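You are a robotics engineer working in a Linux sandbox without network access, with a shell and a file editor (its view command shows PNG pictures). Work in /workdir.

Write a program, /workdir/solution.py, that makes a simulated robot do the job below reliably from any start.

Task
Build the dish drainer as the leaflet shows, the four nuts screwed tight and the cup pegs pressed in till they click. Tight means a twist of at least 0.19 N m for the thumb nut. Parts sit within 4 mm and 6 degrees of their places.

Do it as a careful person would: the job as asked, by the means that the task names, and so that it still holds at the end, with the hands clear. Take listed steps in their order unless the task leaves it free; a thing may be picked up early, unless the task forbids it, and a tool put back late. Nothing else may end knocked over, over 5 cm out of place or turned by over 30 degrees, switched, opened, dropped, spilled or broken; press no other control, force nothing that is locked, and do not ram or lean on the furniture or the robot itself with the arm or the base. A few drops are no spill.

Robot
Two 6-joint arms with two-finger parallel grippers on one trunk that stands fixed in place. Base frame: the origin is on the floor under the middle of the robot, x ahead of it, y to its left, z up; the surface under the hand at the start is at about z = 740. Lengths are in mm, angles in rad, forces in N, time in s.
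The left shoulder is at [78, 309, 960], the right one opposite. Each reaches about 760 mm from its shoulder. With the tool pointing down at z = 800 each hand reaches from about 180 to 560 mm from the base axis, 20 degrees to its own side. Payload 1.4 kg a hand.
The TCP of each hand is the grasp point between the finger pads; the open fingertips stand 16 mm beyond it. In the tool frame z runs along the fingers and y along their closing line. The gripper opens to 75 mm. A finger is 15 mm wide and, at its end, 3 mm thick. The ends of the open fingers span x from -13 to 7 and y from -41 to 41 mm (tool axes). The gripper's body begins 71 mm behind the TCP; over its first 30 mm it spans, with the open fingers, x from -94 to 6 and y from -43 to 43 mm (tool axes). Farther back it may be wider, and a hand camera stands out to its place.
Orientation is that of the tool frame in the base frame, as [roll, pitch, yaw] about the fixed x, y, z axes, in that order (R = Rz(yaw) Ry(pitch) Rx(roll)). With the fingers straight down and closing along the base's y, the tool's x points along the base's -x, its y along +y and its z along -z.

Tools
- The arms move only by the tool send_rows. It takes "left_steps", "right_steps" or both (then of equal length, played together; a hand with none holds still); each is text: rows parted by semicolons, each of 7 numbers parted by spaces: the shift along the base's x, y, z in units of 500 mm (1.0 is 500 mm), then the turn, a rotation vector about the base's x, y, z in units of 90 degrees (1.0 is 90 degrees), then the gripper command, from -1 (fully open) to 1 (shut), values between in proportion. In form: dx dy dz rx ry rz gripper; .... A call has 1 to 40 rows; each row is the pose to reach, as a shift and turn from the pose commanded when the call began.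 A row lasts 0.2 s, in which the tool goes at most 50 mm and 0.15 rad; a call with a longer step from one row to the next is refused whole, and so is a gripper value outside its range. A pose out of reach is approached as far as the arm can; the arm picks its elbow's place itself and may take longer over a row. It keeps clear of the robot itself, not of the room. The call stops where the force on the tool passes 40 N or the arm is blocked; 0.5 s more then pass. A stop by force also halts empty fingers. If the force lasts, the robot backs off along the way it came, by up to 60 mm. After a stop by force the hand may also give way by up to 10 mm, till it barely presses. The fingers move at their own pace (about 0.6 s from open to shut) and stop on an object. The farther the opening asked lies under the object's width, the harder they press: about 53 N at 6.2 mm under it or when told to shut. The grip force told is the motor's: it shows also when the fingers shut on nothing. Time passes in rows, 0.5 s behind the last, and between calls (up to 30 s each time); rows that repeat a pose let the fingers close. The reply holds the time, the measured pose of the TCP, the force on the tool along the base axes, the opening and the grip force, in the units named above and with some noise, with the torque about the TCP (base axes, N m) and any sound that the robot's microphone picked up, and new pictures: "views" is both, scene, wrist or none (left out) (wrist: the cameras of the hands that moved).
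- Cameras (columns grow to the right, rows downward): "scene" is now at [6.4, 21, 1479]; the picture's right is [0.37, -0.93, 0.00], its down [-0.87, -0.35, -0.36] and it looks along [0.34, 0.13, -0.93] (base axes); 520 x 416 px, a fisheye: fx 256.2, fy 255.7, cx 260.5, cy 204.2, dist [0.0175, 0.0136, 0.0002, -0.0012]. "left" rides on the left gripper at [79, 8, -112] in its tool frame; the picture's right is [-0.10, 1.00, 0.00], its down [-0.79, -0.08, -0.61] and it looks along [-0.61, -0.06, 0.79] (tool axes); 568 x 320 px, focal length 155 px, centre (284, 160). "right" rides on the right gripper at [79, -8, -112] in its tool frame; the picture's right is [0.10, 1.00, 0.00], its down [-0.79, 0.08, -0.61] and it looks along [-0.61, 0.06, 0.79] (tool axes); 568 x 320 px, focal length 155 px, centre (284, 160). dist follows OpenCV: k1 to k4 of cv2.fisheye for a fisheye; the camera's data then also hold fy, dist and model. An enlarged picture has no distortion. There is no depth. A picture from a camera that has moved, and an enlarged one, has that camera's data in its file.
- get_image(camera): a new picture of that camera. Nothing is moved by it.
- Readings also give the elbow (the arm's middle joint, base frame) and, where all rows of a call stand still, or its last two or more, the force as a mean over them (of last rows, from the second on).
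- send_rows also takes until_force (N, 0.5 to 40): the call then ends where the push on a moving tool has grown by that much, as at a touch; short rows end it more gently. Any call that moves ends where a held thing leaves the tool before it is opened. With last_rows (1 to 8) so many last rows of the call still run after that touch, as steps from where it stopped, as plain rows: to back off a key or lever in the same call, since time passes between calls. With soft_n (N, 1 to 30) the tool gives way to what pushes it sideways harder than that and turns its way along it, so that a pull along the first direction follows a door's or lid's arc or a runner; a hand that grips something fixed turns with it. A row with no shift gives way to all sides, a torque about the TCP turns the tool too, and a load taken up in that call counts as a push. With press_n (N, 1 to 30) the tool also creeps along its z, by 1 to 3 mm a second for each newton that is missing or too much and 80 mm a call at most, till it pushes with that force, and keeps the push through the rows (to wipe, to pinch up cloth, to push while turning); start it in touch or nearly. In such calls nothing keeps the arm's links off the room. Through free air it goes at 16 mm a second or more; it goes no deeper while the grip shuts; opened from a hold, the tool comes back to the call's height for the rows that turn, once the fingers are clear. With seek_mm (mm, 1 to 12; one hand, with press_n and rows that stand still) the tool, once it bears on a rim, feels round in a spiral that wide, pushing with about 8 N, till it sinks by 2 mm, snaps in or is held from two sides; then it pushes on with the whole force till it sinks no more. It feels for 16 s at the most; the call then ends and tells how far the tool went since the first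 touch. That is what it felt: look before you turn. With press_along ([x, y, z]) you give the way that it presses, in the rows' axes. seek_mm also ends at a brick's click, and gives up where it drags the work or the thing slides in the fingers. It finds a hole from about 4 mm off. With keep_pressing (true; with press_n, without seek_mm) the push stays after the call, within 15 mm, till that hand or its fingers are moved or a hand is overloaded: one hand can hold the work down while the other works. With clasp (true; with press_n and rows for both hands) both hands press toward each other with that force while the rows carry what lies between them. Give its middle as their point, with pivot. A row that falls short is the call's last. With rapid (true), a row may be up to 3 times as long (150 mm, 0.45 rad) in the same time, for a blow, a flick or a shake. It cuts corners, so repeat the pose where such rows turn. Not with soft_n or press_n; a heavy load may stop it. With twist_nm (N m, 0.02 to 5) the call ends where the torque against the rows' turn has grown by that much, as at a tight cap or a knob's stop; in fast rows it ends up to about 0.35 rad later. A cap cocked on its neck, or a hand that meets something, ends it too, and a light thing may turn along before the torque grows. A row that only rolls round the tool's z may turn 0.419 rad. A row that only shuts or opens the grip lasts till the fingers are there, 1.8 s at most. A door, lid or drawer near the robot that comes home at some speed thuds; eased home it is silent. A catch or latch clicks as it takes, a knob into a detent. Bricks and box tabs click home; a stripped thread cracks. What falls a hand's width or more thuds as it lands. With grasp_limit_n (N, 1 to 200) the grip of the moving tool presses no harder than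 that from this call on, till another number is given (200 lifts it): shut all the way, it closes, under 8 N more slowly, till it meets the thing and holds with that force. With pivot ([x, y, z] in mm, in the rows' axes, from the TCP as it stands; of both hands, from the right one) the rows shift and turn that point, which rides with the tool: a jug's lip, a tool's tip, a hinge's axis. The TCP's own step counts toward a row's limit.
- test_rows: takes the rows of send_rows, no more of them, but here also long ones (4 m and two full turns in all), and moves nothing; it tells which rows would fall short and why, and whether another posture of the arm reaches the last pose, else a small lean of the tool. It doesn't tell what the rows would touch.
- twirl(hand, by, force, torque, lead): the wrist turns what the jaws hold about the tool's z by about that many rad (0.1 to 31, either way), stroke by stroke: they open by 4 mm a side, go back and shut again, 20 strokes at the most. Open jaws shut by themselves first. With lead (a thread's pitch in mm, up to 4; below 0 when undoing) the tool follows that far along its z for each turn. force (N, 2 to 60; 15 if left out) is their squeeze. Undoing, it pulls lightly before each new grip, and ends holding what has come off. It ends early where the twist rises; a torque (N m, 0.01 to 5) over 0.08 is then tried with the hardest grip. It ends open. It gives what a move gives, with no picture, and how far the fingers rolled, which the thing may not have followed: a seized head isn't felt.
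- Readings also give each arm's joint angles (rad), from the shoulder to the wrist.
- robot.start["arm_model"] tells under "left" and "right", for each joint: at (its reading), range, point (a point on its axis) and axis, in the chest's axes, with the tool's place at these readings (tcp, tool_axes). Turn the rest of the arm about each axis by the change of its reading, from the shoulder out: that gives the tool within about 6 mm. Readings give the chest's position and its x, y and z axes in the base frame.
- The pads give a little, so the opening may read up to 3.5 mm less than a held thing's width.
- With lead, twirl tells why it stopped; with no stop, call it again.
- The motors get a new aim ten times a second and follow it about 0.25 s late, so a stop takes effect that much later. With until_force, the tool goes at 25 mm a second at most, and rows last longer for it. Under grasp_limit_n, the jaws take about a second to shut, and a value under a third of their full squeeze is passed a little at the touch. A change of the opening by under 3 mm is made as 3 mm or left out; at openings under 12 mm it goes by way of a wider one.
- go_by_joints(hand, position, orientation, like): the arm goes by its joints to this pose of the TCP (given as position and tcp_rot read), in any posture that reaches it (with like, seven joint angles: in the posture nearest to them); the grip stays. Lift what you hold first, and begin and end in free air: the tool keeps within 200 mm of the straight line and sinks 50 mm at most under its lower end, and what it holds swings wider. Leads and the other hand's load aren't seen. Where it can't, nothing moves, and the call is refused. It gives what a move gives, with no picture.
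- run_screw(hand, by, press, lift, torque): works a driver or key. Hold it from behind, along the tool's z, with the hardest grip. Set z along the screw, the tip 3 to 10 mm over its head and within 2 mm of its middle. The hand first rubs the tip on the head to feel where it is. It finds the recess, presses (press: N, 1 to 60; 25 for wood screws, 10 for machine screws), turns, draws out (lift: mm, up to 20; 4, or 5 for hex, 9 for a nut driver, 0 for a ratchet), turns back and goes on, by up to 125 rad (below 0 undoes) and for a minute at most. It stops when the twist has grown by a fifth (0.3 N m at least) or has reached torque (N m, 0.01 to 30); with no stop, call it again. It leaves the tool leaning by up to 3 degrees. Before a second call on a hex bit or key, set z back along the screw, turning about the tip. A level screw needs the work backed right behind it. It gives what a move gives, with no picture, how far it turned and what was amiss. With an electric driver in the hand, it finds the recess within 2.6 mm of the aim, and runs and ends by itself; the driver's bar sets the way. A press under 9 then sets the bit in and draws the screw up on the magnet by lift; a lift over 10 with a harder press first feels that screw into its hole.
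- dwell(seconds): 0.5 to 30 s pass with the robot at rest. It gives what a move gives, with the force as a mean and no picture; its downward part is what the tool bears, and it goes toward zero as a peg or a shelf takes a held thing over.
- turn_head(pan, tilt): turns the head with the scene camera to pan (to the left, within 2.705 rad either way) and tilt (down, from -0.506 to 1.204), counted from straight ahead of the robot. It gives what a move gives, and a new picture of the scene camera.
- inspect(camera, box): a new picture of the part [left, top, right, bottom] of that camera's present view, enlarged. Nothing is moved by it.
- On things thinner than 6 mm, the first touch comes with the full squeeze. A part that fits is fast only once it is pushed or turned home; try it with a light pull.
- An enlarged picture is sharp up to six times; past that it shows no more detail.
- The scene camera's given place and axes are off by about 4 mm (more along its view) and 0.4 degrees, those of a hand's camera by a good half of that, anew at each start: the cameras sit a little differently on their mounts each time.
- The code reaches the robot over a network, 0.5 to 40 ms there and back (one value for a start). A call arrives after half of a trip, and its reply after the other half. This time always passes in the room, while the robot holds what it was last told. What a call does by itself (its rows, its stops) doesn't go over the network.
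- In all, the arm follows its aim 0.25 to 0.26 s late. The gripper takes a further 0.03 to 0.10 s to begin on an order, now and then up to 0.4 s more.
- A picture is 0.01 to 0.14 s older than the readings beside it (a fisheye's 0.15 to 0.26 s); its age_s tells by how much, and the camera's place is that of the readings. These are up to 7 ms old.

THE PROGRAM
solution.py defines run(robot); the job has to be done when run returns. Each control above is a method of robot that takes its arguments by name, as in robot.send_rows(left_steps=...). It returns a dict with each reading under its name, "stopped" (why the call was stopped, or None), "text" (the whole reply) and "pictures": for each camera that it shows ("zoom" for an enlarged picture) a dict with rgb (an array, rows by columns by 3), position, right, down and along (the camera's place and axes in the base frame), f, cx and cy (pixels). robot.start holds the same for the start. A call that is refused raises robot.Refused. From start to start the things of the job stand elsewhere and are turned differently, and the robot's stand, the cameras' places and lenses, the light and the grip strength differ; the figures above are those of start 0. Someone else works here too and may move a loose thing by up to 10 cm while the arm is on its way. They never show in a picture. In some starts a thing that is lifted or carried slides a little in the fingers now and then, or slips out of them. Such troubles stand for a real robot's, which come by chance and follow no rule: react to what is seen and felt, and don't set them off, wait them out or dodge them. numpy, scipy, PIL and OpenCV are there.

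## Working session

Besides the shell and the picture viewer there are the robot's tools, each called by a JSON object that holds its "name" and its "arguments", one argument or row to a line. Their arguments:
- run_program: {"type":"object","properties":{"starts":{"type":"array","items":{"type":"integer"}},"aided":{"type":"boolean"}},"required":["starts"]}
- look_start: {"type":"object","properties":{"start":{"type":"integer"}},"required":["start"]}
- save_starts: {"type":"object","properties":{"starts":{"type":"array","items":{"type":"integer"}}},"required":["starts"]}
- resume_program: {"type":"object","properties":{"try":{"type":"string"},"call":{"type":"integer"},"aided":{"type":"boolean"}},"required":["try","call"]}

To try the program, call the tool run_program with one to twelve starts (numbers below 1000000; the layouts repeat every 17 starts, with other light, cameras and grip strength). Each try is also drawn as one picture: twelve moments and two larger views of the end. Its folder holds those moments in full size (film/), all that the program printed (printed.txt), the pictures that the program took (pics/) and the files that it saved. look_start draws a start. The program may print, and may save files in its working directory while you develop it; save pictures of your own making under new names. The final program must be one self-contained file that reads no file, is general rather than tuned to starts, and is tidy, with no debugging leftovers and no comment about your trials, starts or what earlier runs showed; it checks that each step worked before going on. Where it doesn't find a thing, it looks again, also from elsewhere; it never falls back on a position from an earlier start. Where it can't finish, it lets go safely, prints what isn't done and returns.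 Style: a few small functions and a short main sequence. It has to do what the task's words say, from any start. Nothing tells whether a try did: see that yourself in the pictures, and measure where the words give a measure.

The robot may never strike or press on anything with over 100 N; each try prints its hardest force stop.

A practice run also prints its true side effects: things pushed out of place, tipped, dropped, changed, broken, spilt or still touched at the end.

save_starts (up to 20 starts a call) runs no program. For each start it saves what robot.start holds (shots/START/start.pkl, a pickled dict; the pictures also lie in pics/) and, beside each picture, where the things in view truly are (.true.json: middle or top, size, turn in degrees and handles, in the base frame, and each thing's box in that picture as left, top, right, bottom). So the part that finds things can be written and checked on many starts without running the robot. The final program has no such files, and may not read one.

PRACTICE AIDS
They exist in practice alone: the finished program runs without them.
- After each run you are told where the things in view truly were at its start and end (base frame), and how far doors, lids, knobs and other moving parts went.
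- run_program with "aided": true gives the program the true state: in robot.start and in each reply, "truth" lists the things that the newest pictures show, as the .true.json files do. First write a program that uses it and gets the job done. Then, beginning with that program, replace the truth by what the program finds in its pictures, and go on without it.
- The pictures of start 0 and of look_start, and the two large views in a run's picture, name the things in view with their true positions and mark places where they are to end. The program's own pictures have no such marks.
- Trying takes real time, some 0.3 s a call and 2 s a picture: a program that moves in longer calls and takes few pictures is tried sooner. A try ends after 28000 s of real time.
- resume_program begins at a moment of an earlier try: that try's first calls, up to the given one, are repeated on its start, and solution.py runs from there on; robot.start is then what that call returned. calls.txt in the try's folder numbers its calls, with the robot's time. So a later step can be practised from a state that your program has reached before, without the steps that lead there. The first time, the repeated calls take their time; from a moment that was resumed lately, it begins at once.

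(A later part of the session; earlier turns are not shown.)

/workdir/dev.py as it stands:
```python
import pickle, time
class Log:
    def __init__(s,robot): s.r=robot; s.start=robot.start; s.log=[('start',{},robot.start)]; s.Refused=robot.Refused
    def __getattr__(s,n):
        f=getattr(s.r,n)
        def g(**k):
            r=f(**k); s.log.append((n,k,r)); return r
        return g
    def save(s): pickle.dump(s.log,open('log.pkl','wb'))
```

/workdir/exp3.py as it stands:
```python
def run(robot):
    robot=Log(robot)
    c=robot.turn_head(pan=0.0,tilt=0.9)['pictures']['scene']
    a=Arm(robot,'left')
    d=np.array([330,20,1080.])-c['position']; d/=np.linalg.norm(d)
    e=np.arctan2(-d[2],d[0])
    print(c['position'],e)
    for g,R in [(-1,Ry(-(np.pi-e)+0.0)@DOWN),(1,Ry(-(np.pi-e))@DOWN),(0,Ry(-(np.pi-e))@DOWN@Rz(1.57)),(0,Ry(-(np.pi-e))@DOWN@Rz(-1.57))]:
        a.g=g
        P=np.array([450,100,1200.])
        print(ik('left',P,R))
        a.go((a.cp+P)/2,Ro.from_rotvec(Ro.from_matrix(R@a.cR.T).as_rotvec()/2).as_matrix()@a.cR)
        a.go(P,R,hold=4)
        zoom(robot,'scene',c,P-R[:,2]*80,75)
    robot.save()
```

View /workdir/v/a.png

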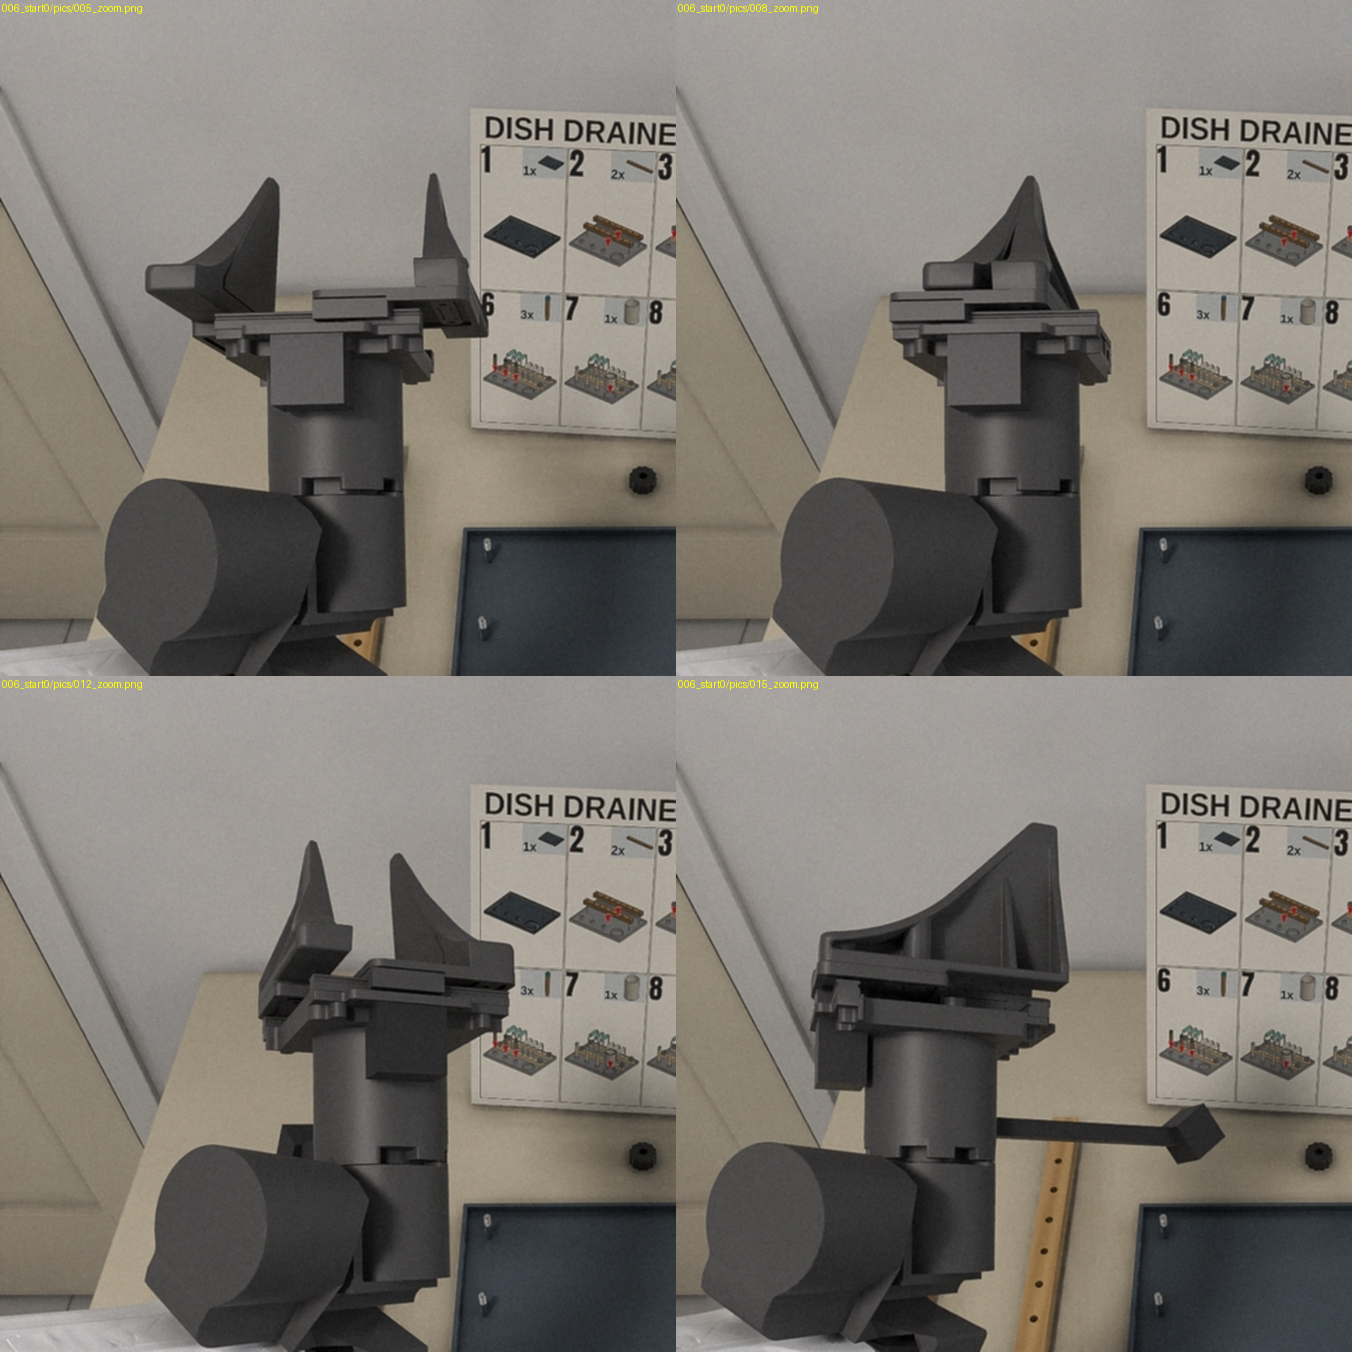

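```bash
mkdir -p /workdir/src; cd /workdir; cat > src/a_geom.py <<'EOF'
import itertools

import cv2
import numpy as np
from scipy import ndimage
from scipy.spatial import ConvexHull
from scipy.spatial.transform import Rotation

TABLE_Z = 740.0
UP = np.array([0.0, 0.0, 1.0])
SIDE = {"left": 1, "right": -1}


class Trouble(Exception):
    """A step did not work out."""


# ---------------------------------------------------------------- poses

def frame(position=(0, 0, 0), rotation=None):
    T = np.eye(4)
    T[:3, 3] = position
    if rotation is not None:
        T[:3, :3] = rotation
    return T


def rot(vector):
    return Rotation.from_rotvec(vector).as_matrix()


def rotvec(matrix):
    return Rotation.from_matrix(matrix[:3, :3]).as_rotvec()


def rx(a):
    c, s = np.cos(a), np.sin(a)
    return np.array([[1, 0, 0], [0, c, -s], [0, s, c]])


def ry(a):
    c, s = np.cos(a), np.sin(a)
    return np.array([[c, 0, s], [0, 1, 0], [-s, 0, c]])


def rz(a):
    c, s = np.cos(a), np.sin(a)
    return np.array([[c, -s, 0], [s, c, 0], [0, 0, 1]])


def inv(T):
    return frame(-T[:3, :3].T @ T[:3, 3], T[:3, :3].T)


def apply(T, points):
    return np.asarray(points, float) @ T[:3, :3].T + T[:3, 3]


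def shifted(T, shift):
    return frame(T[:3, 3] + shift, T[:3, :3])


def turned(T, vector, about):
    R = rot(vector)
    return frame(about + R @ (T[:3, 3] - about), R @ T[:3, :3])


def nudged(T, step):
    """T moved by six numbers along and about its own axes."""
    return T @ frame(step[:3], rot(step[3:]))


def gap(A, B):
    """The six numbers that nudge A to B."""
    D = inv(A) @ B
    return np.r_[D[:3, 3], rotvec(D)]


def on_table(x, y, yaw=0.0):
    return frame((x, y, TABLE_Z), rz(yaw))


def yaw_of(T):
    return np.arctan2(T[1, 0], T[0, 0])


def norm(v):
    return np.linalg.norm(v, axis=-1)


def unit(v):
    return v / np.maximum(norm(v), 1e-9)[..., None]


def wrap(a, period=2 * np.pi):
    return (a + period / 2) % period - period / 2


# ---------------------------------------------------------------- arm kinematics

UPPER_ARM, FOREARM, FOREARM_BEND = 264.0, np.hypot(245, 60), np.arctan2(60, 245)
WRIST_DROP, WRIST_TO_TCP = 74.0, np.array([44.0, 0.0, 166.3])
JOINT_RANGE = np.array([[-2.58, 3.01], [-1.53, 2.05], [0.035, 3.05], [-1.535, 1.535], [0.035, 3.1], [-2.059, 2.059]])
DOWN = np.diag([-1.0, 1.0, -1.0])


def shoulder(hand):
    return np.array([60.0, 300.0 * SIDE[hand], 960.0])


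def chain(hand, q):
    """A point on each joint's axis, the axes, and the tool's pose."""
    s, quarter = SIDE[hand], np.pi / 2
    R1 = rz(-s * q[0])
    R2 = R1 @ ry(q[1])
    R3 = R2 @ ry(q[2] - quarter)
    R4 = R3 @ ry(q[3] - quarter)
    R5 = R4 @ rx(s * (q[4] - quarter))
    R6 = R5 @ rz(s * q[5]) @ DOWN
    points = np.cumsum([shoulder(hand), R1[:, 0] * 20, R2[:, 2] * UPPER_ARM, R3 @ (245, 0, 60),
                        -R4[:, 2] * WRIST_DROP, np.zeros(3)], axis=0)
    axes = np.array([-s * UP, R1[:, 1], R1[:, 1], R1[:, 1], s * R4[:, 0], s * R5[:, 2]])
    return points, axes, frame(points[5] + R6 @ WRIST_TO_TCP, R6)


def joints_for(hand, T):
    """The joint angles, elbow up, that give the tool's pose T; None if it is too far."""
    s = SIDE[hand]
    wrist = T[:3, 3] - T[:3, :3] @ WRIST_TO_TCP - shoulder(hand)
    heading = np.arctan2(wrist[1], wrist[0])
    M = rz(-heading) @ T[:3, :3] @ DOWN
    pitch, roll = np.arctan2(M[0, 2], M[2, 2]), -np.arcsin(np.clip(M[1, 2], -1, 1))
    r = np.hypot(wrist[0], wrist[1]) - 20 + WRIST_DROP * np.sin(pitch)
    z = wrist[2] + WRIST_DROP * np.cos(pitch)
    c = (r * r + z * z - UPPER_ARM ** 2 - FOREARM ** 2) / (2 * UPPER_ARM * FOREARM)
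    if abs(c) > 1:
        return None
    bend = np.arccos(c)
    lift = np.arctan2(r, z) - np.arctan2(FOREARM * np.sin(bend), UPPER_ARM + FOREARM * c)
    elbow = bend + FOREARM_BEND
    return np.array([-s * heading, lift, elbow, pitch - lift - elbow + np.pi, s * roll + np.pi / 2,
                     s * np.arctan2(M[1, 0], M[1, 1])])


EOF
cat > src/b_shapes.py <<'EOF'
# ---------------------------------------------------------------- shapes of the kit (mm, foot at z = 0)

COLOURS = {"table": (165, 152, 128), "tray": (60, 68, 77), "wood": (160, 118, 66), "hole": (38, 26, 14),
           "pit": (22, 25, 28), "teal": (30, 135, 122), "white": (180, 176, 172), "steel": (150, 145, 142),
           "black": (30, 30, 30), "robot": (55, 53, 52), "rim": (72, 80, 90)}
PAINT = {name: i for i, name in enumerate(COLOURS)}


class Solid:
    """A convex piece of a part. Its outline is matched in pictures if it is traced."""

    def __init__(self, points, paint, traced=True, bulk=True):
        self.paint, self.traced, self.bulk = PAINT[paint], traced, bulk
        hull = ConvexHull(np.asarray(points, float))
        self.planes, face = np.unique(hull.equations.round(4) + 0.0, axis=0, return_inverse=True)
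        face = face.ravel()
        edges = [(*np.delete(hull.simplices[i], k), face[i], face[j]) for i, others in enumerate(hull.neighbors)
                 for k, j in enumerate(others) if i < j and face[i] != face[j]]
        edges = np.array(edges)
        self.ends, self.faces = hull.points[edges[:, :2]], edges[:, 2:]
        self.corners = hull.points[hull.vertices]
        self.centre = (self.corners.min(0) + self.corners.max(0)) / 2
        self.radius = norm(self.corners - self.centre).max()


def corners(x, y, z):
    return np.array(list(itertools.product(x, y, z)), float)


def lathe(x, y, profile, sides=24):
    """Points of a round body about an upright axis, from (radius, height) pairs."""
    a = np.arange(sides) * 2 * np.pi / sides
    grow = 2 / (1 + np.cos(np.pi / sides))
    return np.vstack([np.c_[x + grow * r * np.cos(a), y + grow * r * np.sin(a), np.full(sides, z)] for r, z in profile])


def spot(x, y, z, radius, paint="hole", traced=True):
    """The mouth of a hole."""
    return Solid(lathe(x, y, [(radius, z - 0.02), (radius, z + 0.02)], 16), paint, traced, bulk=False)


def rod(a, b, radius, sides=12):
    a, b = np.array(a, float), np.array(b, float)
    axis = unit(b - a)
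    u = unit(np.cross(axis, (1, 0, 0) if abs(axis[0]) < 0.9 else (0, 1, 0)))
    ring = lathe(0, 0, [(radius, 0)], sides) @ np.array([u, np.cross(axis, u), axis])
    return np.vstack([a + ring, b + ring])


def rounded_box(x, y, z, r):
    steps = [(0, 1, 1), (0.3, 0.3, 1)]
    cuts = {p for step in steps for p in itertools.permutations(step)}
    return np.vstack([corners(*[(lo + r * c, hi - r * c) for (lo, hi), c in zip((x, y, z), cut)]) for cut in cuts])


FLOOR, RIM_TOP, STUD_TOP, SOCKET_TOP, RING_TOP = 6.0, 12.0, 41.0, 20.0, 16.0
RAIL_Y, STUD_X = (76.0, -4.0), 124.0
SOCKETS = [(-110.0, -66.0), (-45.0, -66.0), (20.0, -66.0)]
RING = (100.0, -66.0)
HOOP_X = [-85.0, -51.0, -17.0, 17.0, 51.0, 85.0]
RAIL_HEIGHT, NUT_HEIGHT, HOOP_SPAN = 20.0, 14.0, 80.0
HOLDER_TOP, PEG_HOLDER_TOP = 25.0, 20.0


def base_shape():
    solids = [Solid(corners((-150, 150), (-110, 110), (0, FLOOR)), "tray", False)]
    for s in (-1, 1):
        solids.append(Solid(corners((-150, 150), (s * 106, s * 110), (0, RIM_TOP)), "tray"))
        solids.append(Solid(corners((s * 146, s * 150), (-110, 110), (0, RIM_TOP)), "tray"))
        for y in RAIL_Y:
            solids.append(Solid(lathe(s * STUD_X, y, [(3, FLOOR), (3, 28)], 12), "tray", False))
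            solids.append(Solid(lathe(s * STUD_X, y, [(3, 28), (3, STUD_TOP - 1), (2, STUD_TOP)], 16), "steel"))
    for x, y in SOCKETS:
        solids += [Solid(lathe(x, y, [(11, FLOOR), (11, SOCKET_TOP)]), "tray", False), spot(x, y, SOCKET_TOP, 6.3, "pit")]
    return solids + [Solid(lathe(*RING, [(33, FLOOR), (33, RING_TOP)]), "tray", False)]


def rail_shape():
    holes = [spot(x, 0, z, 3.4) for x in [-STUD_X, STUD_X] + HOOP_X for z in (0, RAIL_HEIGHT)]
    return [Solid(corners((-140, 140), (-12, 12), (0, RAIL_HEIGHT)), "wood")] + holes


def nut_shape():
    return [Solid(lathe(0, 0, [(12.5, 0), (12.5, NUT_HEIGHT)]), "black")]


def hoop_shape(height, paint):
    solids, wire = [Solid(rounded_box((-6, 6), (-29, 29), (height - 12, height), 2), paint)], height - 6
    for s in (-1, 1):
        y = s * HOOP_SPAN / 2
        bend = [(0, y, wire - 10), (0, y - s * 3, wire - 3), (0, y - s * 10, wire)]
        solids.append(Solid(rod((0, y, 0), bend[0], 2.5), "steel"))
        solids += [Solid(rod(a, b, 2.5, 6), "steel", False) for a, b in zip(bend, bend[1:])]
    return solids


def peg_shape():
    return [Solid(lathe(0, 0, [(6, 0), (6, 14)]), "wood"), Solid(lathe(0, 0, [(8, 14), (8, 86)]), "wood"),
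            Solid(lathe(0, 0, [(8.5, 86), (8.5, 97), (4, 100)]), "teal")]


def pot_shape():
    return [Solid(lathe(0, 0, [(28, 0), (28, 80)], 36), "white")]


def divider_shape():
    return [Solid(lathe(0, 0, [(23.5, 0), (23.5, 3)], 32), "teal"), Solid(corners((-20, 20), (-1.5, 1.5), (3, 76)), "teal"),
            Solid(rounded_box((-11, 11), (-6, 6), (76, 100), 2), "teal")]


def hoop_holder_shape():
    holes = [spot(42 * (i - 2.5), s * HOOP_SPAN / 2, HOLDER_TOP, 3.4, traced=False) for i in range(6) for s in (-1, 1)]
    return [Solid(corners((-130, 130), (-55, 55), (0, HOLDER_TOP)), "wood")] + holes


def peg_holder_shape():
    return [Solid(corners((-80, 80), (-25, 25), (0, PEG_HOLDER_TOP)), "wood")]


def finger_shape(s):
    """One finger, in the tool frame, with its pad at y = 0."""
    blade = np.vstack([corners((-5, 5), (0, 3 * s), (16,)), corners((-20, 6), (0, 7 * s), (0,)),
                       corners((-60, 6), (0, 22 * s), (-40,))])
    return [Solid(blade, "robot"), Solid(corners((-94, 6), (0, 24 * s), (-60, -40)), "robot", False)]


def palm_shape():
    return [Solid(corners((-94, 6), (-48, 48), (-85, -55)), "robot", False),
            Solid(lathe(-44, 0, [(30, -200), (30, -85)], 12), "robot", False)]


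SHAPES = {"base": base_shape(), "rail": rail_shape(), "nut": nut_shape(), "tall hoop": hoop_shape(122, "teal"),
          "low hoop": hoop_shape(87, "white"), "peg": peg_shape(), "pot": pot_shape(), "divider": divider_shape(),
          "hoop holder": hoop_holder_shape(), "peg holder": peg_holder_shape(),
          "finger+": finger_shape(1), "finger-": finger_shape(-1), "palm": palm_shape()}


EOF
cat > src/c_vision.py <<'EOF'
# ---------------------------------------------------------------- matching the shapes to pictures

class Body:
    """Something with a pose: on its own, or riding on a parent. Its slack says how far (mm, rad, in its
    own axes) the true pose may lie from the believed one."""

    def __init__(self, kind, local, parent=None):
        self.kind, self.solids = kind, SHAPES.get(kind, [])
        self.local, self.parent = local, parent

    @property
    def pose(self):
        return self.local if self.parent is None else self.parent.pose @ self.local

    @property
    def place(self):
        return self.pose[:3, 3]

    def put(self, pose, parent=None):
        self.local, self.parent = (pose if parent is None else inv(parent.pose) @ pose), parent

    def rides_on(self, other):
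        return self is other or (self.parent is not None and self.parent.rides_on(other))


def camera_pose(picture):
    axes = np.column_stack([picture["right"], picture["down"], picture["along"]])
    return frame(picture["position"], Rotation.from_matrix(axes).as_matrix())


TINT = np.array([[1 / 3, 1 / 3, 1 / 3], [1.5, 0, -1.5], [-1, 2, -1]])


def tint(rgb):
    """Log brightness and two hue measures, weighted so that shadows count for little."""
    return np.log(np.asarray(rgb, np.float32) + 12) @ TINT.T.astype(np.float32)


PAINT_TINT = tint(list(COLOURS.values()))


class View:
    """A pinhole picture and the body that stands for its camera."""

    def __init__(self, picture, camera):
        self.camera, self.rgb = camera, picture["rgb"]
        self.f, self.centre = picture["f"], np.array([picture["cx"], picture["cy"]]) - 0.5
        self.size = np.array(self.rgb.shape[1::-1])
        self.smooth = cv2.GaussianBlur(self.rgb.astype(np.float32), (0, 0), 0.7)

    def project(self, points):
        p = apply(inv(self.camera.pose), points)
        return self.centre + self.f * p[..., :2] / np.maximum(p[..., 2:], 1e-3), p[..., 2]

    def rays(self, pixels):
        xy = (np.asarray(pixels, float) - self.centre) / self.f
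        return unit(np.concatenate([xy, np.ones_like(xy[..., :1])], -1)) @ self.camera.pose[:3, :3].T

    def at_height(self, pixels, z):
        d, o = self.rays(pixels), self.camera.place
        return o + d * (z - o[2]) / d[..., 2:]

    def holds(self, pixels, margin=2):
        return ((pixels > margin) & (pixels < self.size - 1 - margin)).all(-1)

    def sample(self, pixels):
        p = pixels.astype(np.float32)
        return cv2.remap(self.smooth, p[..., 0], p[..., 1], cv2.INTER_LINEAR, borderMode=cv2.BORDER_REPLICATE)


def cast(bodies, origin, rays):
    """Distance and paint of the first thing that each ray meets."""
    depth, paint = np.full(len(rays), 1e5), np.full(len(rays), PAINT["table"])
    for body in bodies:
        T = inv(body.pose)
        o, d = apply(T, origin), rays @ T[:3, :3].T
        for solid in body.solids:
            v = solid.centre - o
            near = np.nonzero(v @ v - (d @ v) ** 2 < solid.radius ** 2)[0]
            if not len(near):
                continue
            rate = d[near] @ solid.planes[:, :3].T + 1e-12
            t = -(solid.planes[:, :3] @ o + solid.planes[:, 3]) / rate
            enter, leave = np.where(rate < 0, t, -1e9).max(1), np.where(rate > 0, t, 1e9).min(1)
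            hit = (enter < leave) & (enter > 0) & (enter < depth[near])
            depth[near[hit]], paint[near[hit]] = enter[hit], solid.paint
    return depth, paint


def outline(body, view, spacing):
    """Points along the outlines of a body's solids, about spacing pixels apart, with the way the outline runs."""
    T = body.pose
    eye = apply(inv(T), view.camera.place)
    ends, paints = [np.zeros((0, 2, 3))], []
    for solid in body.solids:
        if solid.traced:
            front = (solid.planes[:, :3] @ eye + solid.planes[:, 3] > 0)[solid.faces]
            e = solid.ends[front[:, 0] != front[:, 1]]
            wrong_way = np.cross(e[:, 1] - e[:, 0], e[:, 0] - eye) @ (solid.centre - eye) > 0
            e[wrong_way] = e[wrong_way, ::-1]
            ends.append(e)
            paints += [solid.paint] * len(e)
    ends = np.concatenate(ends)
    run = ends[:, 1] - ends[:, 0]
    length = np.cumsum(np.r_[0, norm(run) * view.f / norm(ends.mean(1) - eye) / spacing])
    marks = np.arange(0.5, length[-1])
    i = np.searchsorted(length, marks) - 1
    points = ends[i, 0] + run[i] * ((marks - length[i]) / np.diff(length)[i])[:, None]
    return apply(T, points), unit(run[i]) @ T[:3, :3].T, np.array(paints, int)[i]


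class Edges:
    """The stretches of a body's outline that a view should show, and the change of colour across each."""

    def __init__(self, body, view, scene, spacing=4.0):
        self.body, self.view = body, view
        points, run, paint = outline(body, view, spacing)
        pixels, depth = view.project(points)
        keep = (depth > 20) & view.holds(pixels)
        points, run, paint, pixels = points[keep], run[keep], paint[keep], pixels[keep]
        across = unit(view.project(points + 0.2 * run)[0] - pixels)[:, ::-1] * (1, -1)
        eye = view.camera.place
        depth, seen = cast(scene, eye, view.rays(np.vstack([pixels + k * across for k in (-0.5, 0.5, 2.5)])))
        depth, seen, distance = depth.reshape(3, -1), seen.reshape(3, -1), norm(points - eye)
        keep = ((seen[0] == paint) & (seen[1] != paint) & (seen[1] == seen[2]) & (depth[0] > distance - 12)
                & (depth[1] > distance - 2.5 * distance / view.f - 1))
        change = PAINT_TINT[seen[1]] - PAINT_TINT[paint]
        keep &= norm(change) > 0.35
        self.points, self.across, self.change = apply(inv(body.pose), points[keep]), across[keep], change[keep]

    def pixels(self):
        return self.view.project(apply(self.body.pose, self.points))[0]

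    def responses(self, reach):
        """How well the picture shows the expected change of colour, at offsets across the outline."""
        offsets = np.arange(-reach - 2, reach + 2.5)
        self.start = self.pixels()
        self.colours = self.view.sample(self.start[:, None] + offsets[:, None] * self.across[:, None])
        tints = tint(self.colours)
        step = tints[:, 2:] - tints[:, :-2]
        along = np.einsum("nkc,nc->nk", step, unit(self.change))
        return along * np.clip(along / (norm(step) + 1e-3), 0, 1) / norm(self.change)[:, None]

    def match(self, reach):
        """Finds the picture's edge near each point, to a fraction of a pixel."""
        if not len(self.points):
            self.found, self.good = np.zeros((0, 2)), np.zeros(0, bool)
            return
        response = self.responses(reach)
        inner, rows = response[:, 1:-1], np.arange(len(response))
        peak = (inner >= response[:, :-2]) & (inner >= response[:, 2:])
        score = np.where(peak, np.minimum(inner, 0.5), 0) / (1 + (np.arange(-reach, reach + 1) / (reach + 1)) ** 2)
        k = score.argmax(1)
        near = self.colours[rows[:, None], k[:, None] + np.arange(5)]
        rise = np.maximum(np.einsum("nkc,nc->nk", np.diff(near, axis=1), unit(near[:, 4] - near[:, 0])), 0) ** 2
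        offset = k - reach + rise @ np.arange(-1.5, 2) / (rise.sum(1) + 1e-6)
        self.found, self.good = self.start + offset[:, None] * self.across, score[rows, k] > 0.1

    def misses(self):
        return ((self.found - self.pixels()) * self.across).sum(1)

    def slopes(self, body):
        """How the points move across the outline, in pixels, when a body is nudged."""
        sign = self.body.rides_on(body) - self.view.camera.rides_on(body)
        if not sign:
            return np.zeros((len(self.points), 6))
        world, C, B = apply(self.body.pose, self.points), self.view.camera.pose, body.pose
        p = apply(inv(C), world)
        push = np.c_[self.across, -(self.across * p[:, :2]).sum(1) / p[:, 2]] * (self.view.f / p[:, 2:])
        push = sign * push @ C[:3, :3].T @ B[:3, :3]
        return np.c_[push, np.cross(apply(inv(B), world), push)]


def fit(views, traced, slack, scene, reaches=(6, 3, 2), spacing=4.0):
    """Moves the bodies in slack (body: six spreads about its present pose) till the outlines of the traced
    bodies lie on the edges in the views. Returns the share of each outline that was found."""
    free, believed = list(slack), [body.local for body in slack]
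    stiffness = 1 / np.maximum(np.concatenate([slack[body] for body in free]), 1e-6) ** 2
    for reach in reaches:
        edges = [Edges(body, view, scene, spacing) for view in views for body in traced]
        for e in edges:
            e.match(reach)
        good = np.concatenate([e.good for e in edges])
        for width in np.maximum(reach * np.array([0.6, 0.4, 0.25, 0.15]), 0.6):
            miss = np.concatenate([e.misses() for e in edges])
            J = np.vstack([np.hstack([e.slopes(body) for body in free]) for e in edges])
            weighted = J.T * (good * 0.3 / (1 + (miss / width) ** 2) ** 2)
            pull = np.concatenate([gap(body.local, T) for body, T in zip(free, believed)])
            step = np.linalg.solve(weighted @ J + np.diag(stiffness), weighted @ miss + stiffness * pull)
            for body, part in zip(free, step.reshape(-1, 6)):
                body.local = nudged(body.local, part)
    share = {}
    for body in traced:
        hits = np.concatenate([e.good & (abs(e.misses()) < 1.5) for e in edges if e.body is body])
        share[body] = hits.sum() / max(len(hits), 8)
    fit.edges = edges  # DEV
    return share


EOF
cat > lib.py <<'EOF'
import glob, pickle, os
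for _f in sorted(glob.glob('/workdir/src/[a-z]_*.py')):
    exec(compile(open(_f).read(),_f,'exec'))
from PIL import Image
np.set_printoptions(precision=2,suppress=True,linewidth=170)
def load(run):
    return pickle.load(open(glob.glob(f'/workdir/runs/{run}*')[0]+'/log.pkl','rb'))
def readpose(r,h): return frame(r[h+'_position'],Rotation.from_euler('xyz',r[h+'_tcp_rot']).as_matrix())
def overlay(view,bodies,scene=None,scale=2,allo=False,edges=None):
    im=cv2.resize(view.rgb,None,fx=scale,fy=scale,interpolation=cv2.INTER_CUBIC)
    def dots(px,col):
        for p in px:
            x,y=((p+0.5)*scale-0.5).round().astype(int)
            if 0<=x<im.shape[1] and 0<=y<im.shape[0]: im[y,x]=col; 
    for b in bodies:
        if allo:
            for s in b.solids:
                old=s.traced; s.traced=True
            P,_,_=outline(b,view,2.0); px,d=view.project(P); dots(px[d>20],(255,0,255))
        else:
            e=Edges(b,view,scene or bodies,1.5); dots(e.pixels(),(255,0,255))
    return im
def grid(ims,cols,out):
    h=max(i.shape[0] for i in ims);w=max(i.shape[1] for i in ims)
    M=np.zeros((h*((len(ims)+cols-1)//cols),w*cols,3),np.uint8)
    for k,i in enumerate(ims): M[(k//cols)*h:(k//cols)*h+i.shape[0],(k%cols)*w:(k%cols)*w+i.shape[1]]=i
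    Image.fromarray(M).save(out)
def hand_bodies(T,opening):
    tool=Body('palm',T)
    return [tool,Body('finger+',frame((0,opening/2,0)),tool),Body('finger-',frame((0,-opening/2,0)),tool)]
def truth_scene(things):
    out=[]
    for t in things:
        k={'drainer base':'base','drainer rail':'rail','cutlery pot':'pot','pot divider':'divider','thumb nut':'nut','cup peg':'peg'}.get(t['name'],t['name'])
        out.append(Body(k,frame((*t['centre'][:2],t['foot_top_z'][0]),rz(np.radians(t['yaw'])))))
    return out
EOF
cat > t1.py <<'EOF'
from lib import *
import time
L=load('005')
S=truth_scene(L[0][2]['truth'])
hh=Body('hoop holder',on_table(403,-307.5,0));ph=Body('peg holder',on_table(462,301,np.radians(1)))
S+=[hh,ph]+[Body('peg',frame((407+55*i,302+i,745))) for i in (1,2)]
cam=Body('cam',camera_pose(L[2][2]['pictures']['zoom']))
V=[View(L[i][2]['pictures']['zoom'],cam) for i in range(2,13)]
T0=cam.local
t=time.time()
print(fit(V,[b for b in S if b.kind in('base','rail','nut')],{cam:[4,4,6,.01,.01,.01],**{b:[.3,.3,0,0,0,.005] for b in S if b.kind in('base','rail','nut')}},S,(12,6,3,2)).values(),time.time()-t)
print(gap(T0,cam.local)*[1,1,1,57,57,57])
for b in S:
    if b.kind not in('base','rail','nut'):
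        sh=fit(V,[b],{b:[3,3,0,0,0,.05]},S,(8,4,2)); print(b.kind,b.place,np.degrees(yaw_of(b.pose)),sh[b])
grid([overlay(V[i],S,allo=True) for i in (1,2,5,8)],2,'v/a.png')
grid([overlay(V[i],S,allo=True)[:1040] for i in (6,9,10,3)],2,'v/b.png')
EOF
python3 t1.py
```

```text
dict_values([np.float64(0.8713550600343053), np.float64(0.48316831683168315), np.float64(0.7899686520376176), np.float64(0.2553191489361702), np.float64(0.7311827956989247), np.float64(0.4666666666666667), np.float64(0.25925925925925924)]) 0.5826857089996338
[ 5.19  4.69  8.    0.39 -0.07  0.48]
tall hoop [ 509.34 -305.98  745.  ] -0.524675349377446 0.08055555555555556
tall hoop [ 466.38 -306.01  745.  ] -1.368971841333121 0.2231578947368421
tall hoop [ 424.39 -306.    745.  ] -0.7222328658085372 0.1988527724665392
low hoop [ 377.62 -302.35  745.  ] 0.081815342597492 0.4608294930875576
low hoop [ 336.23 -303.58  745.  ] 0.1433656020540225 0.6549019607843137
low hoop [ 294.97 -303.33  745.  ] -0.11981587248668751 0.5586206896551724
pot [ 519. -424.  740.] -160.0 0.0
divider [ 629.84 -317.59  740.  ] 111.0206483814617 0.8006644518272426
peg [404.36 299.31 745.  ] -88.95715974616962 0.8431372549019608
hoop holder [ 400.32 -306.72  740.  ] 0.12441947828804899 0.35015290519877673
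peg holder [460.68 297.24 740.  ] 1.3208939340654493 0.5208333333333334
peg [458.74 300.48 745.  ] -0.10341837180023539 0.8024691358024691
peg [513.2  302.02 745.  ] -0.31418069265050036 0.9158878504672897
```

View /workdir/v/a.png

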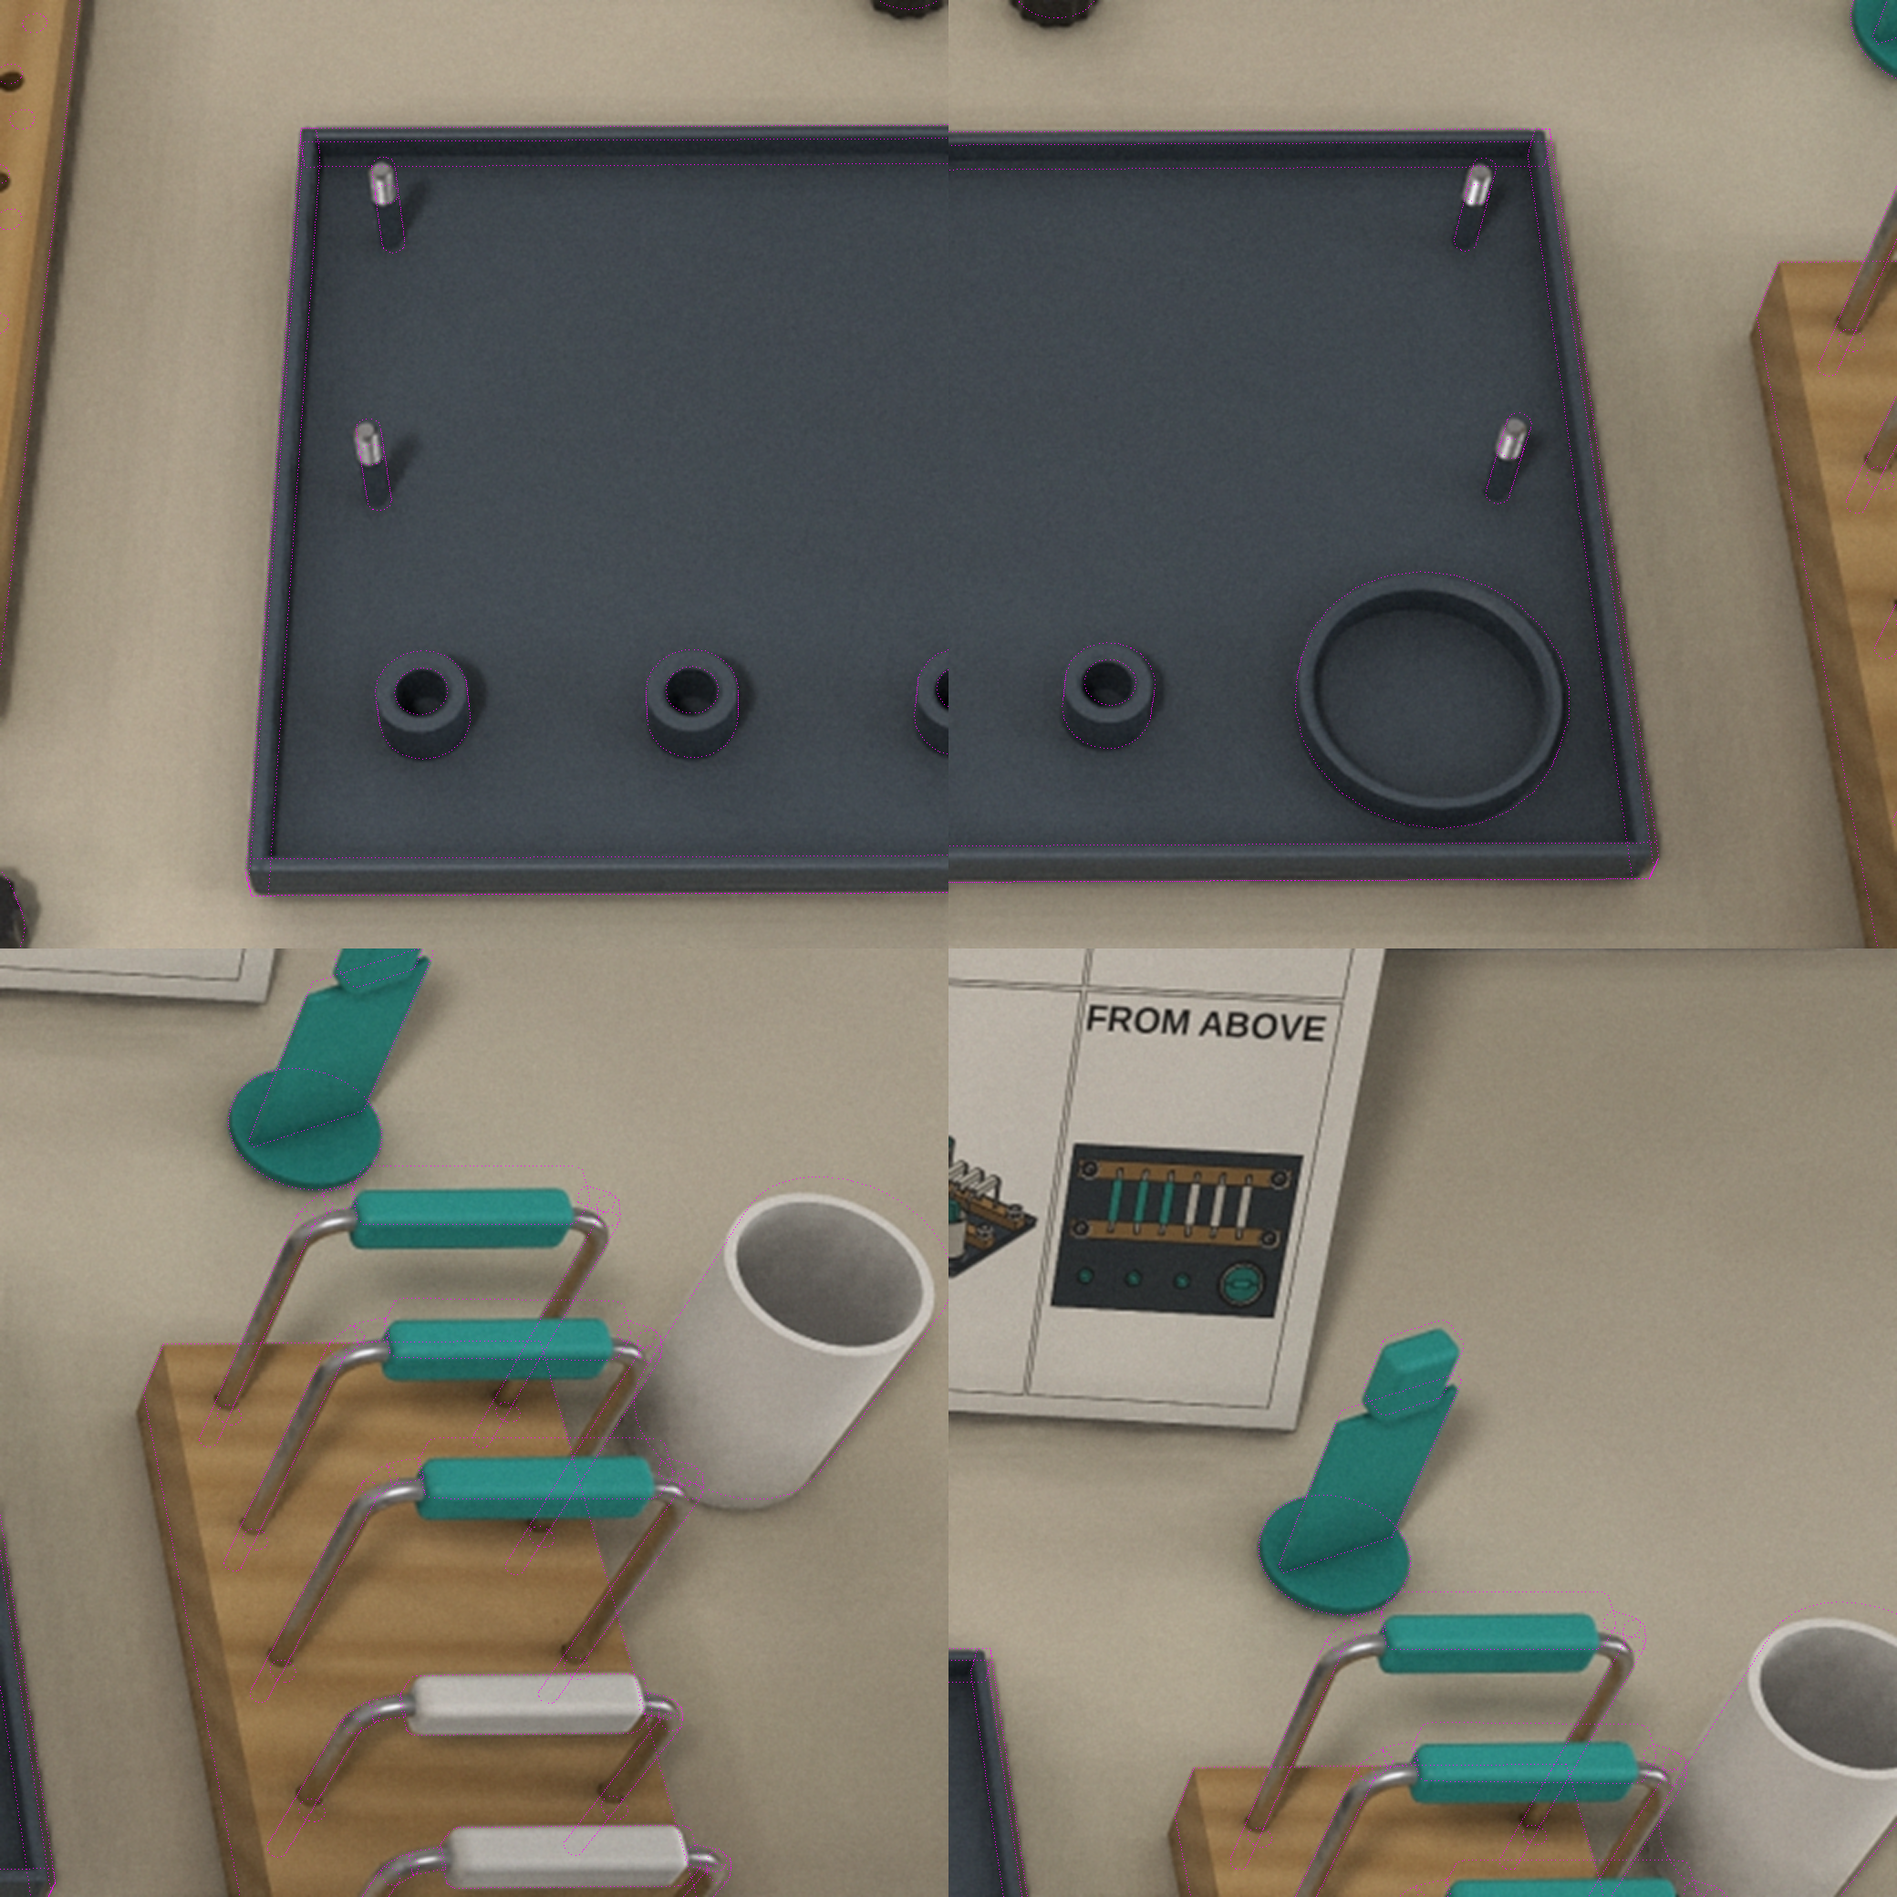

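```bash
cd /workdir; cat > mk.sh <<'EOF'
#!/bin/bash
# mk.sh UPTO extra.py...  : src/[a-UPTO]_*.py + dev.py + extras -> solution.py
u=$1; shift
( cat src/[a-$u]_*.py; cat dev.py; for f in "$@"; do cat $f; done ) > solution.py
EOF
cat > arm1.py <<'EOF'
np.set_printoptions(precision=2,suppress=True,linewidth=170)
def readpose(r,h): return frame(r[h+'_position'],Rotation.from_euler('xyz',r[h+'_tcp_rot']).as_matrix())
class Arm:
    def __init__(s,robot,h):
        s.rb=robot;s.h=h;s.r=robot.start;s.aim=readpose(s.r,h);s.g=-1
    @property
    def T(s): return readpose(s.r,s.h)
    def rows(s,poses,**k):
        for i in range(0,len(poses),40):
            t=[' '.join('%.6f'%x for x in np.r_[(T[:3,3]-s.aim[:3,3])/500,rotvec(T[:3,:3]@s.aim[:3,:3].T)/(np.pi/2),s.g]) for T in poses[i:i+40]]
            s.r=s.rb.send_rows(**{s.h+'_steps':';'.join(t)},**k)
            s.aim=poses[i:i+40][-1]
        return s.r
    def go(s,T,hold=2,**k):
        a,b=joints_for(s.h,s.aim),joints_for(s.h,T)
        for n in range(1,200):
            ps=[chain(s.h,a+(b-a)*i/n)[2] for i in range(n+1)]
            g=np.array([gap(A,B) for A,B in zip(ps,ps[1:])])
            if norm(g[:,:3]).max()<40 and norm(g[:,3:]).max()<0.14: break
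        return s.rows(ps[1:]+[T]*hold,**k)
    def line(s,T,step=20,hold=2,**k):
        g=gap(s.aim,T); n=max(1,int(np.ceil(max(norm(g[:3])/step,norm(g[3:])/0.12))))
        return s.rows([nudged(s.aim,g*i/n) for i in range(1,n+1)]+[T]*hold,**k)
def ok(h,T,m=0.05):
    q=joints_for(h,T)
    return q is not None and (q>JOINT_RANGE[:,0]+m).all() and (q<JOINT_RANGE[:,1]-m).all() and q[2]>0.55
def tool(p,yaw=0,tilt=0,roll=0): return frame(p,rz(yaw)@ry(-tilt)@rx(roll)@DOWN)
def zoomat(robot,cam,pic,P,half):
    v=View(pic,Body('c',camera_pose(pic))); (u,w),d=v.project(P)
    h=half*320/568
    if d<20 or not (0<u<568 and 0<w<320): return
    u=np.clip(u,half,568-half);w=np.clip(w,h,320-h)
    return robot.inspect(camera=cam,box=[int(u-half),int(w-h),int(u+half),int(w+h)])['pictures']['zoom']
EOF
cat > exp4.py <<'EOF'
def run(robot):
    robot=Log(robot)
    rng=np.random.default_rng(1)
    B=[t for t in robot.start['truth'] if t['name']=='drainer base'][0]; c=np.array(B['centre'])
    A={h:Arm(robot,h) for h in SIDE}
    park={h:tool((230,520*SIDE[h],1000),0.5*SIDE[h]) for h in SIDE}
    for h in SIDE: A[h].go(park[h])
    for h in SIDE:
        a=A[h]; a.g=1
        n=0
        while n<26:
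            T=tool(c+[rng.uniform(-110,50),rng.uniform(-90,90),rng.uniform(70,170)],rng.uniform(-2.5,2.5),rng.uniform(-0.3,0.55),rng.uniform(-.15,.15))
            if not ok(h,T): continue
            n+=1
            up=shifted(T,(0,0,max(0,930-T[2,3])))
            if not ok(h,up): n-=1; continue
            a.go(up,hold=0)
            r=a.line(T,step=30,hold=3,views='wrist')
            for box in ([0,0,284,160],[284,0,568,160],[0,100,284,260],[284,100,568,260]):
                if n%2==0: robot.inspect(camera=h,box=box)
            a.line(up,step=40,hold=0)
        a.go(park[h])
    robot.save()
EOF
./mk.sh c arm1.py exp4.py
```

```text
(no output)
```

{"name": "run_program", "arguments": {
  "starts": [0,13,9],
  "aided": true
}}

```text
start 0: the program ran to its end; ended at 307 s after 264 calls; force stops 0; side effects: none; picture: runs/007_start0/film.png
truly, at the start (base frame, mm): drainer base middle [475.0, -50.0, 761.0], turned -90.0 degrees; drainer rail middle [548.0, 179.0, 750.0], turned 0.0 degrees; drainer rail middle [256.0, 239.0, 750.0], turned 91.0 degrees; tall hoop middle [508.0, -307.0, 806.0], turned 0.0 degrees; tall hoop middle [466.0, -307.0, 806.0], turned 0.0 degrees; tall hoop middle [424.0, -307.0, 806.0], turned 0.0 degrees; low hoop middle [382.0, -307.0, 788.0], turned 0.0 degrees; low hoop middle [340.0, -308.0, 788.0], turned 0.0 degrees; low hoop middle [298.0, -308.0, 788.0], turned 0.0 degrees; cutlery pot middle [519.0, -424.0, 780.0], turned -160.0 degrees; pot divider middle [634.0, -321.0, 790.0], turned 112.0 degrees; thumb nut middle [648.0, -67.0, 747.0], turned -29.0 degrees; thumb nut middle [357.0, 166.0, 747.0], turned 50.0 degrees; thumb nut middle [277.0, 22.0, 747.0], turned 33.0 degrees;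 thumb nut middle [272.0, -152.0, 747.0], turned 106.0 degrees; cup peg middle [407.0, 302.0, 795.0], turned -89.0 degrees
truly, at the end (base frame, mm): drainer base middle [475.0, -50.0, 761.0], turned -90.0 degrees; drainer rail middle [548.0, 179.0, 750.0], turned 0.0 degrees; drainer rail middle [256.0, 239.0, 750.0], turned 91.0 degrees; tall hoop middle [508.0, -307.0, 806.0], turned 0.0 degrees; tall hoop middle [466.0, -307.0, 806.0], turned 0.0 degrees; tall hoop middle [424.0, -307.0, 806.0], turned 0.0 degrees; low hoop middle [382.0, -307.0, 788.0], turned 0.0 degrees; low hoop middle [340.0, -308.0, 788.0], turned 0.0 degrees; low hoop middle [298.0, -308.0, 788.0], turned 0.0 degrees; cutlery pot middle [519.0, -424.0, 780.0], turned -160.0 degrees; pot divider middle [634.0, -321.0, 790.0], turned 112.0 degrees; thumb nut middle [648.0, -67.0, 747.0], turned -29.0 degrees; thumb nut middle [357.0, 166.0, 747.0], turned 50.0 degrees; thumb nut middle [277.0, 22.0, 747.0], turned 33.0 degrees; thumb nut middle [272.0, -152.0, 747.0], turned 106.0 degrees; cup peg middle [407.0, 302.0, 795.0], turned -89.0 degrees

start 13: the program ran to its end; ended at 286 s after 264 calls; force stops 0; side effects: none; picture: runs/007_start13/film.png
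truly, at the start (base frame, mm): drainer base middle [441.0, 44.0, 761.0], turned -90.0 degrees; drainer rail middle [377.0, 247.0, 750.0], turned -1.0 degrees; drainer rail middle [339.0, 314.0, 750.0], turned -3.0 degrees; tall hoop middle [537.0, -197.0, 806.0], turned -3.0 degrees; tall hoop middle [495.0, -195.0, 806.0], turned -3.0 degrees; tall hoop middle [453.0, -193.0, 806.0], turned -3.0 degrees; low hoop middle [411.0, -191.0, 788.0], turned -3.0 degrees; low hoop middle [369.0, -190.0, 788.0], turned -3.0 degrees; low hoop middle [327.0, -188.0, 788.0], turned -3.0 degrees; cutlery pot middle [583.0, -338.0, 780.0], turned 149.0 degrees; pot divider middle [303.0, -333.0, 790.0], turned -114.0 degrees; thumb nut middle [316.0, 419.0, 747.0], turned 18.0 degrees; thumb nut middle [240.0, -199.0, 747.0], turned 89.0 degrees; thumb nut middle [207.0, -314.0, 747.0], turned 49.0 degrees; thumb nut middle [228.0, -122.0, 747.0], turned -130.0 degrees; cup peg middle [415.0, 404.0, 795.0], turned -95.0 degrees
truly, at the end (base frame, mm): drainer base middle [441.0, 44.0, 761.0], turned -90.0 degrees; drainer rail middle [377.0, 247.0, 750.0], turned -1.0 degrees; drainer rail middle [339.0, 314.0, 750.0], turned -3.0 degrees; tall hoop middle [537.0, -197.0, 806.0], turned -3.0 degrees; tall hoop middle [495.0, -195.0, 806.0], turned -3.0 degrees; tall hoop middle [453.0, -193.0, 806.0], turned -3.0 degrees; low hoop middle [411.0, -191.0, 788.0], turned -3.0 degrees; low hoop middle [369.0, -190.0, 788.0], turned -3.0 degrees; low hoop middle [327.0, -188.0, 788.0], turned -3.0 degrees; cutlery pot middle [583.0, -338.0, 780.0], turned 149.0 degrees; pot divider middle [303.0, -333.0, 790.0], turned -114.0 degrees; thumb nut middle [316.0, 419.0, 747.0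], turned 18.0 degrees; thumb nut middle [240.0, -199.0, 747.0], turned 89.0 degrees; thumb nut middle [207.0, -314.0, 747.0], turned 49.0 degrees; thumb nut middle [228.0, -122.0, 747.0], turned -130.0 degrees; cup peg middle [415.0, 404.0, 795.0], turned -95.0 degrees

start 9: the program ran to its end; ended at 285 s after 264 calls; force stops 0; side effects: none; picture: runs/007_start9/film.png
truly, at the start (base frame, mm): drainer base middle [364.0, 50.0, 761.0], turned -91.0 degrees; drainer rail middle [362.0, 249.0, 750.0], turned 5.0 degrees; drainer rail middle [362.0, 307.0, 750.0], turned 0.0 degrees; tall hoop middle [458.0, -193.0, 806.0], turned -2.0 degrees; tall hoop middle [416.0, -192.0, 806.0], turned -2.0 degrees; tall hoop middle [374.0, -191.0, 806.0], turned -2.0 degrees; low hoop middle [332.0, -189.0, 788.0], turned -2.0 degrees; low hoop middle [290.0, -188.0, 788.0], turned -2.0 degrees; low hoop middle [248.0, -187.0, 788.0], turned -2.0 degrees; cutlery pot middle [452.0, -372.0, 780.0], turned -141.0 degrees; pot divider middle [357.0, -316.0, 790.0], turned 48.0 degrees; thumb nut middle [260.0, 376.0, 747.0], turned -23.0 degrees; thumb nut middle [513.0, -74.0, 747.0], turned 123.0 degrees; thumb nut middle [181.0, -50.0, 747.0], turned 13.0 degrees; thumb nut middle [242.0, -363.0, 747.0], turned 21.0 degrees; cup peg middle [340.0, 385.0, 795.0], turned -77.0 degrees
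truly, at the end (base frame, mm): drainer base middle [364.0, 50.0, 761.0], turned -91.0 degrees; drainer rail middle [362.0, 249.0, 750.0], turned 5.0 degrees; drainer rail middle [362.0, 307.0, 750.0], turned 0.0 degrees; tall hoop middle [458.0, -193.0, 806.0], turned -2.0 degrees; tall hoop middle [416.0, -192.0, 806.0], turned -2.0 degrees; tall hoop middle [374.0, -191.0, 806.0], turned -2.0 degrees; low hoop middle [332.0, -189.0, 788.0], turned -2.0 degrees; low hoop middle [290.0, -188.0, 788.0], turned -2.0 degrees; low hoop middle [248.0, -187.0, 788.0], turned -2.0 degrees; cutlery pot middle [452.0, -372.0, 780.0], turned -141.0 degrees; pot divider middle [357.0, -316.0, 790.0], turned 48.0 degrees; thumb nut middle [260.0, 376.0, 747.0], turned -23.0 degrees; thumb nut middle [513.0, -74.0, 747.0], turned 123.0 degrees; thumb nut middle [242.0, -363.0, 747.0], turned 21.0 degrees; cup peg middle [340.0, 385.0, 795.0], turned -77.0 degrees; cup peg middle [394.0, 398.0, 795.0], turned -77.0 degrees
```

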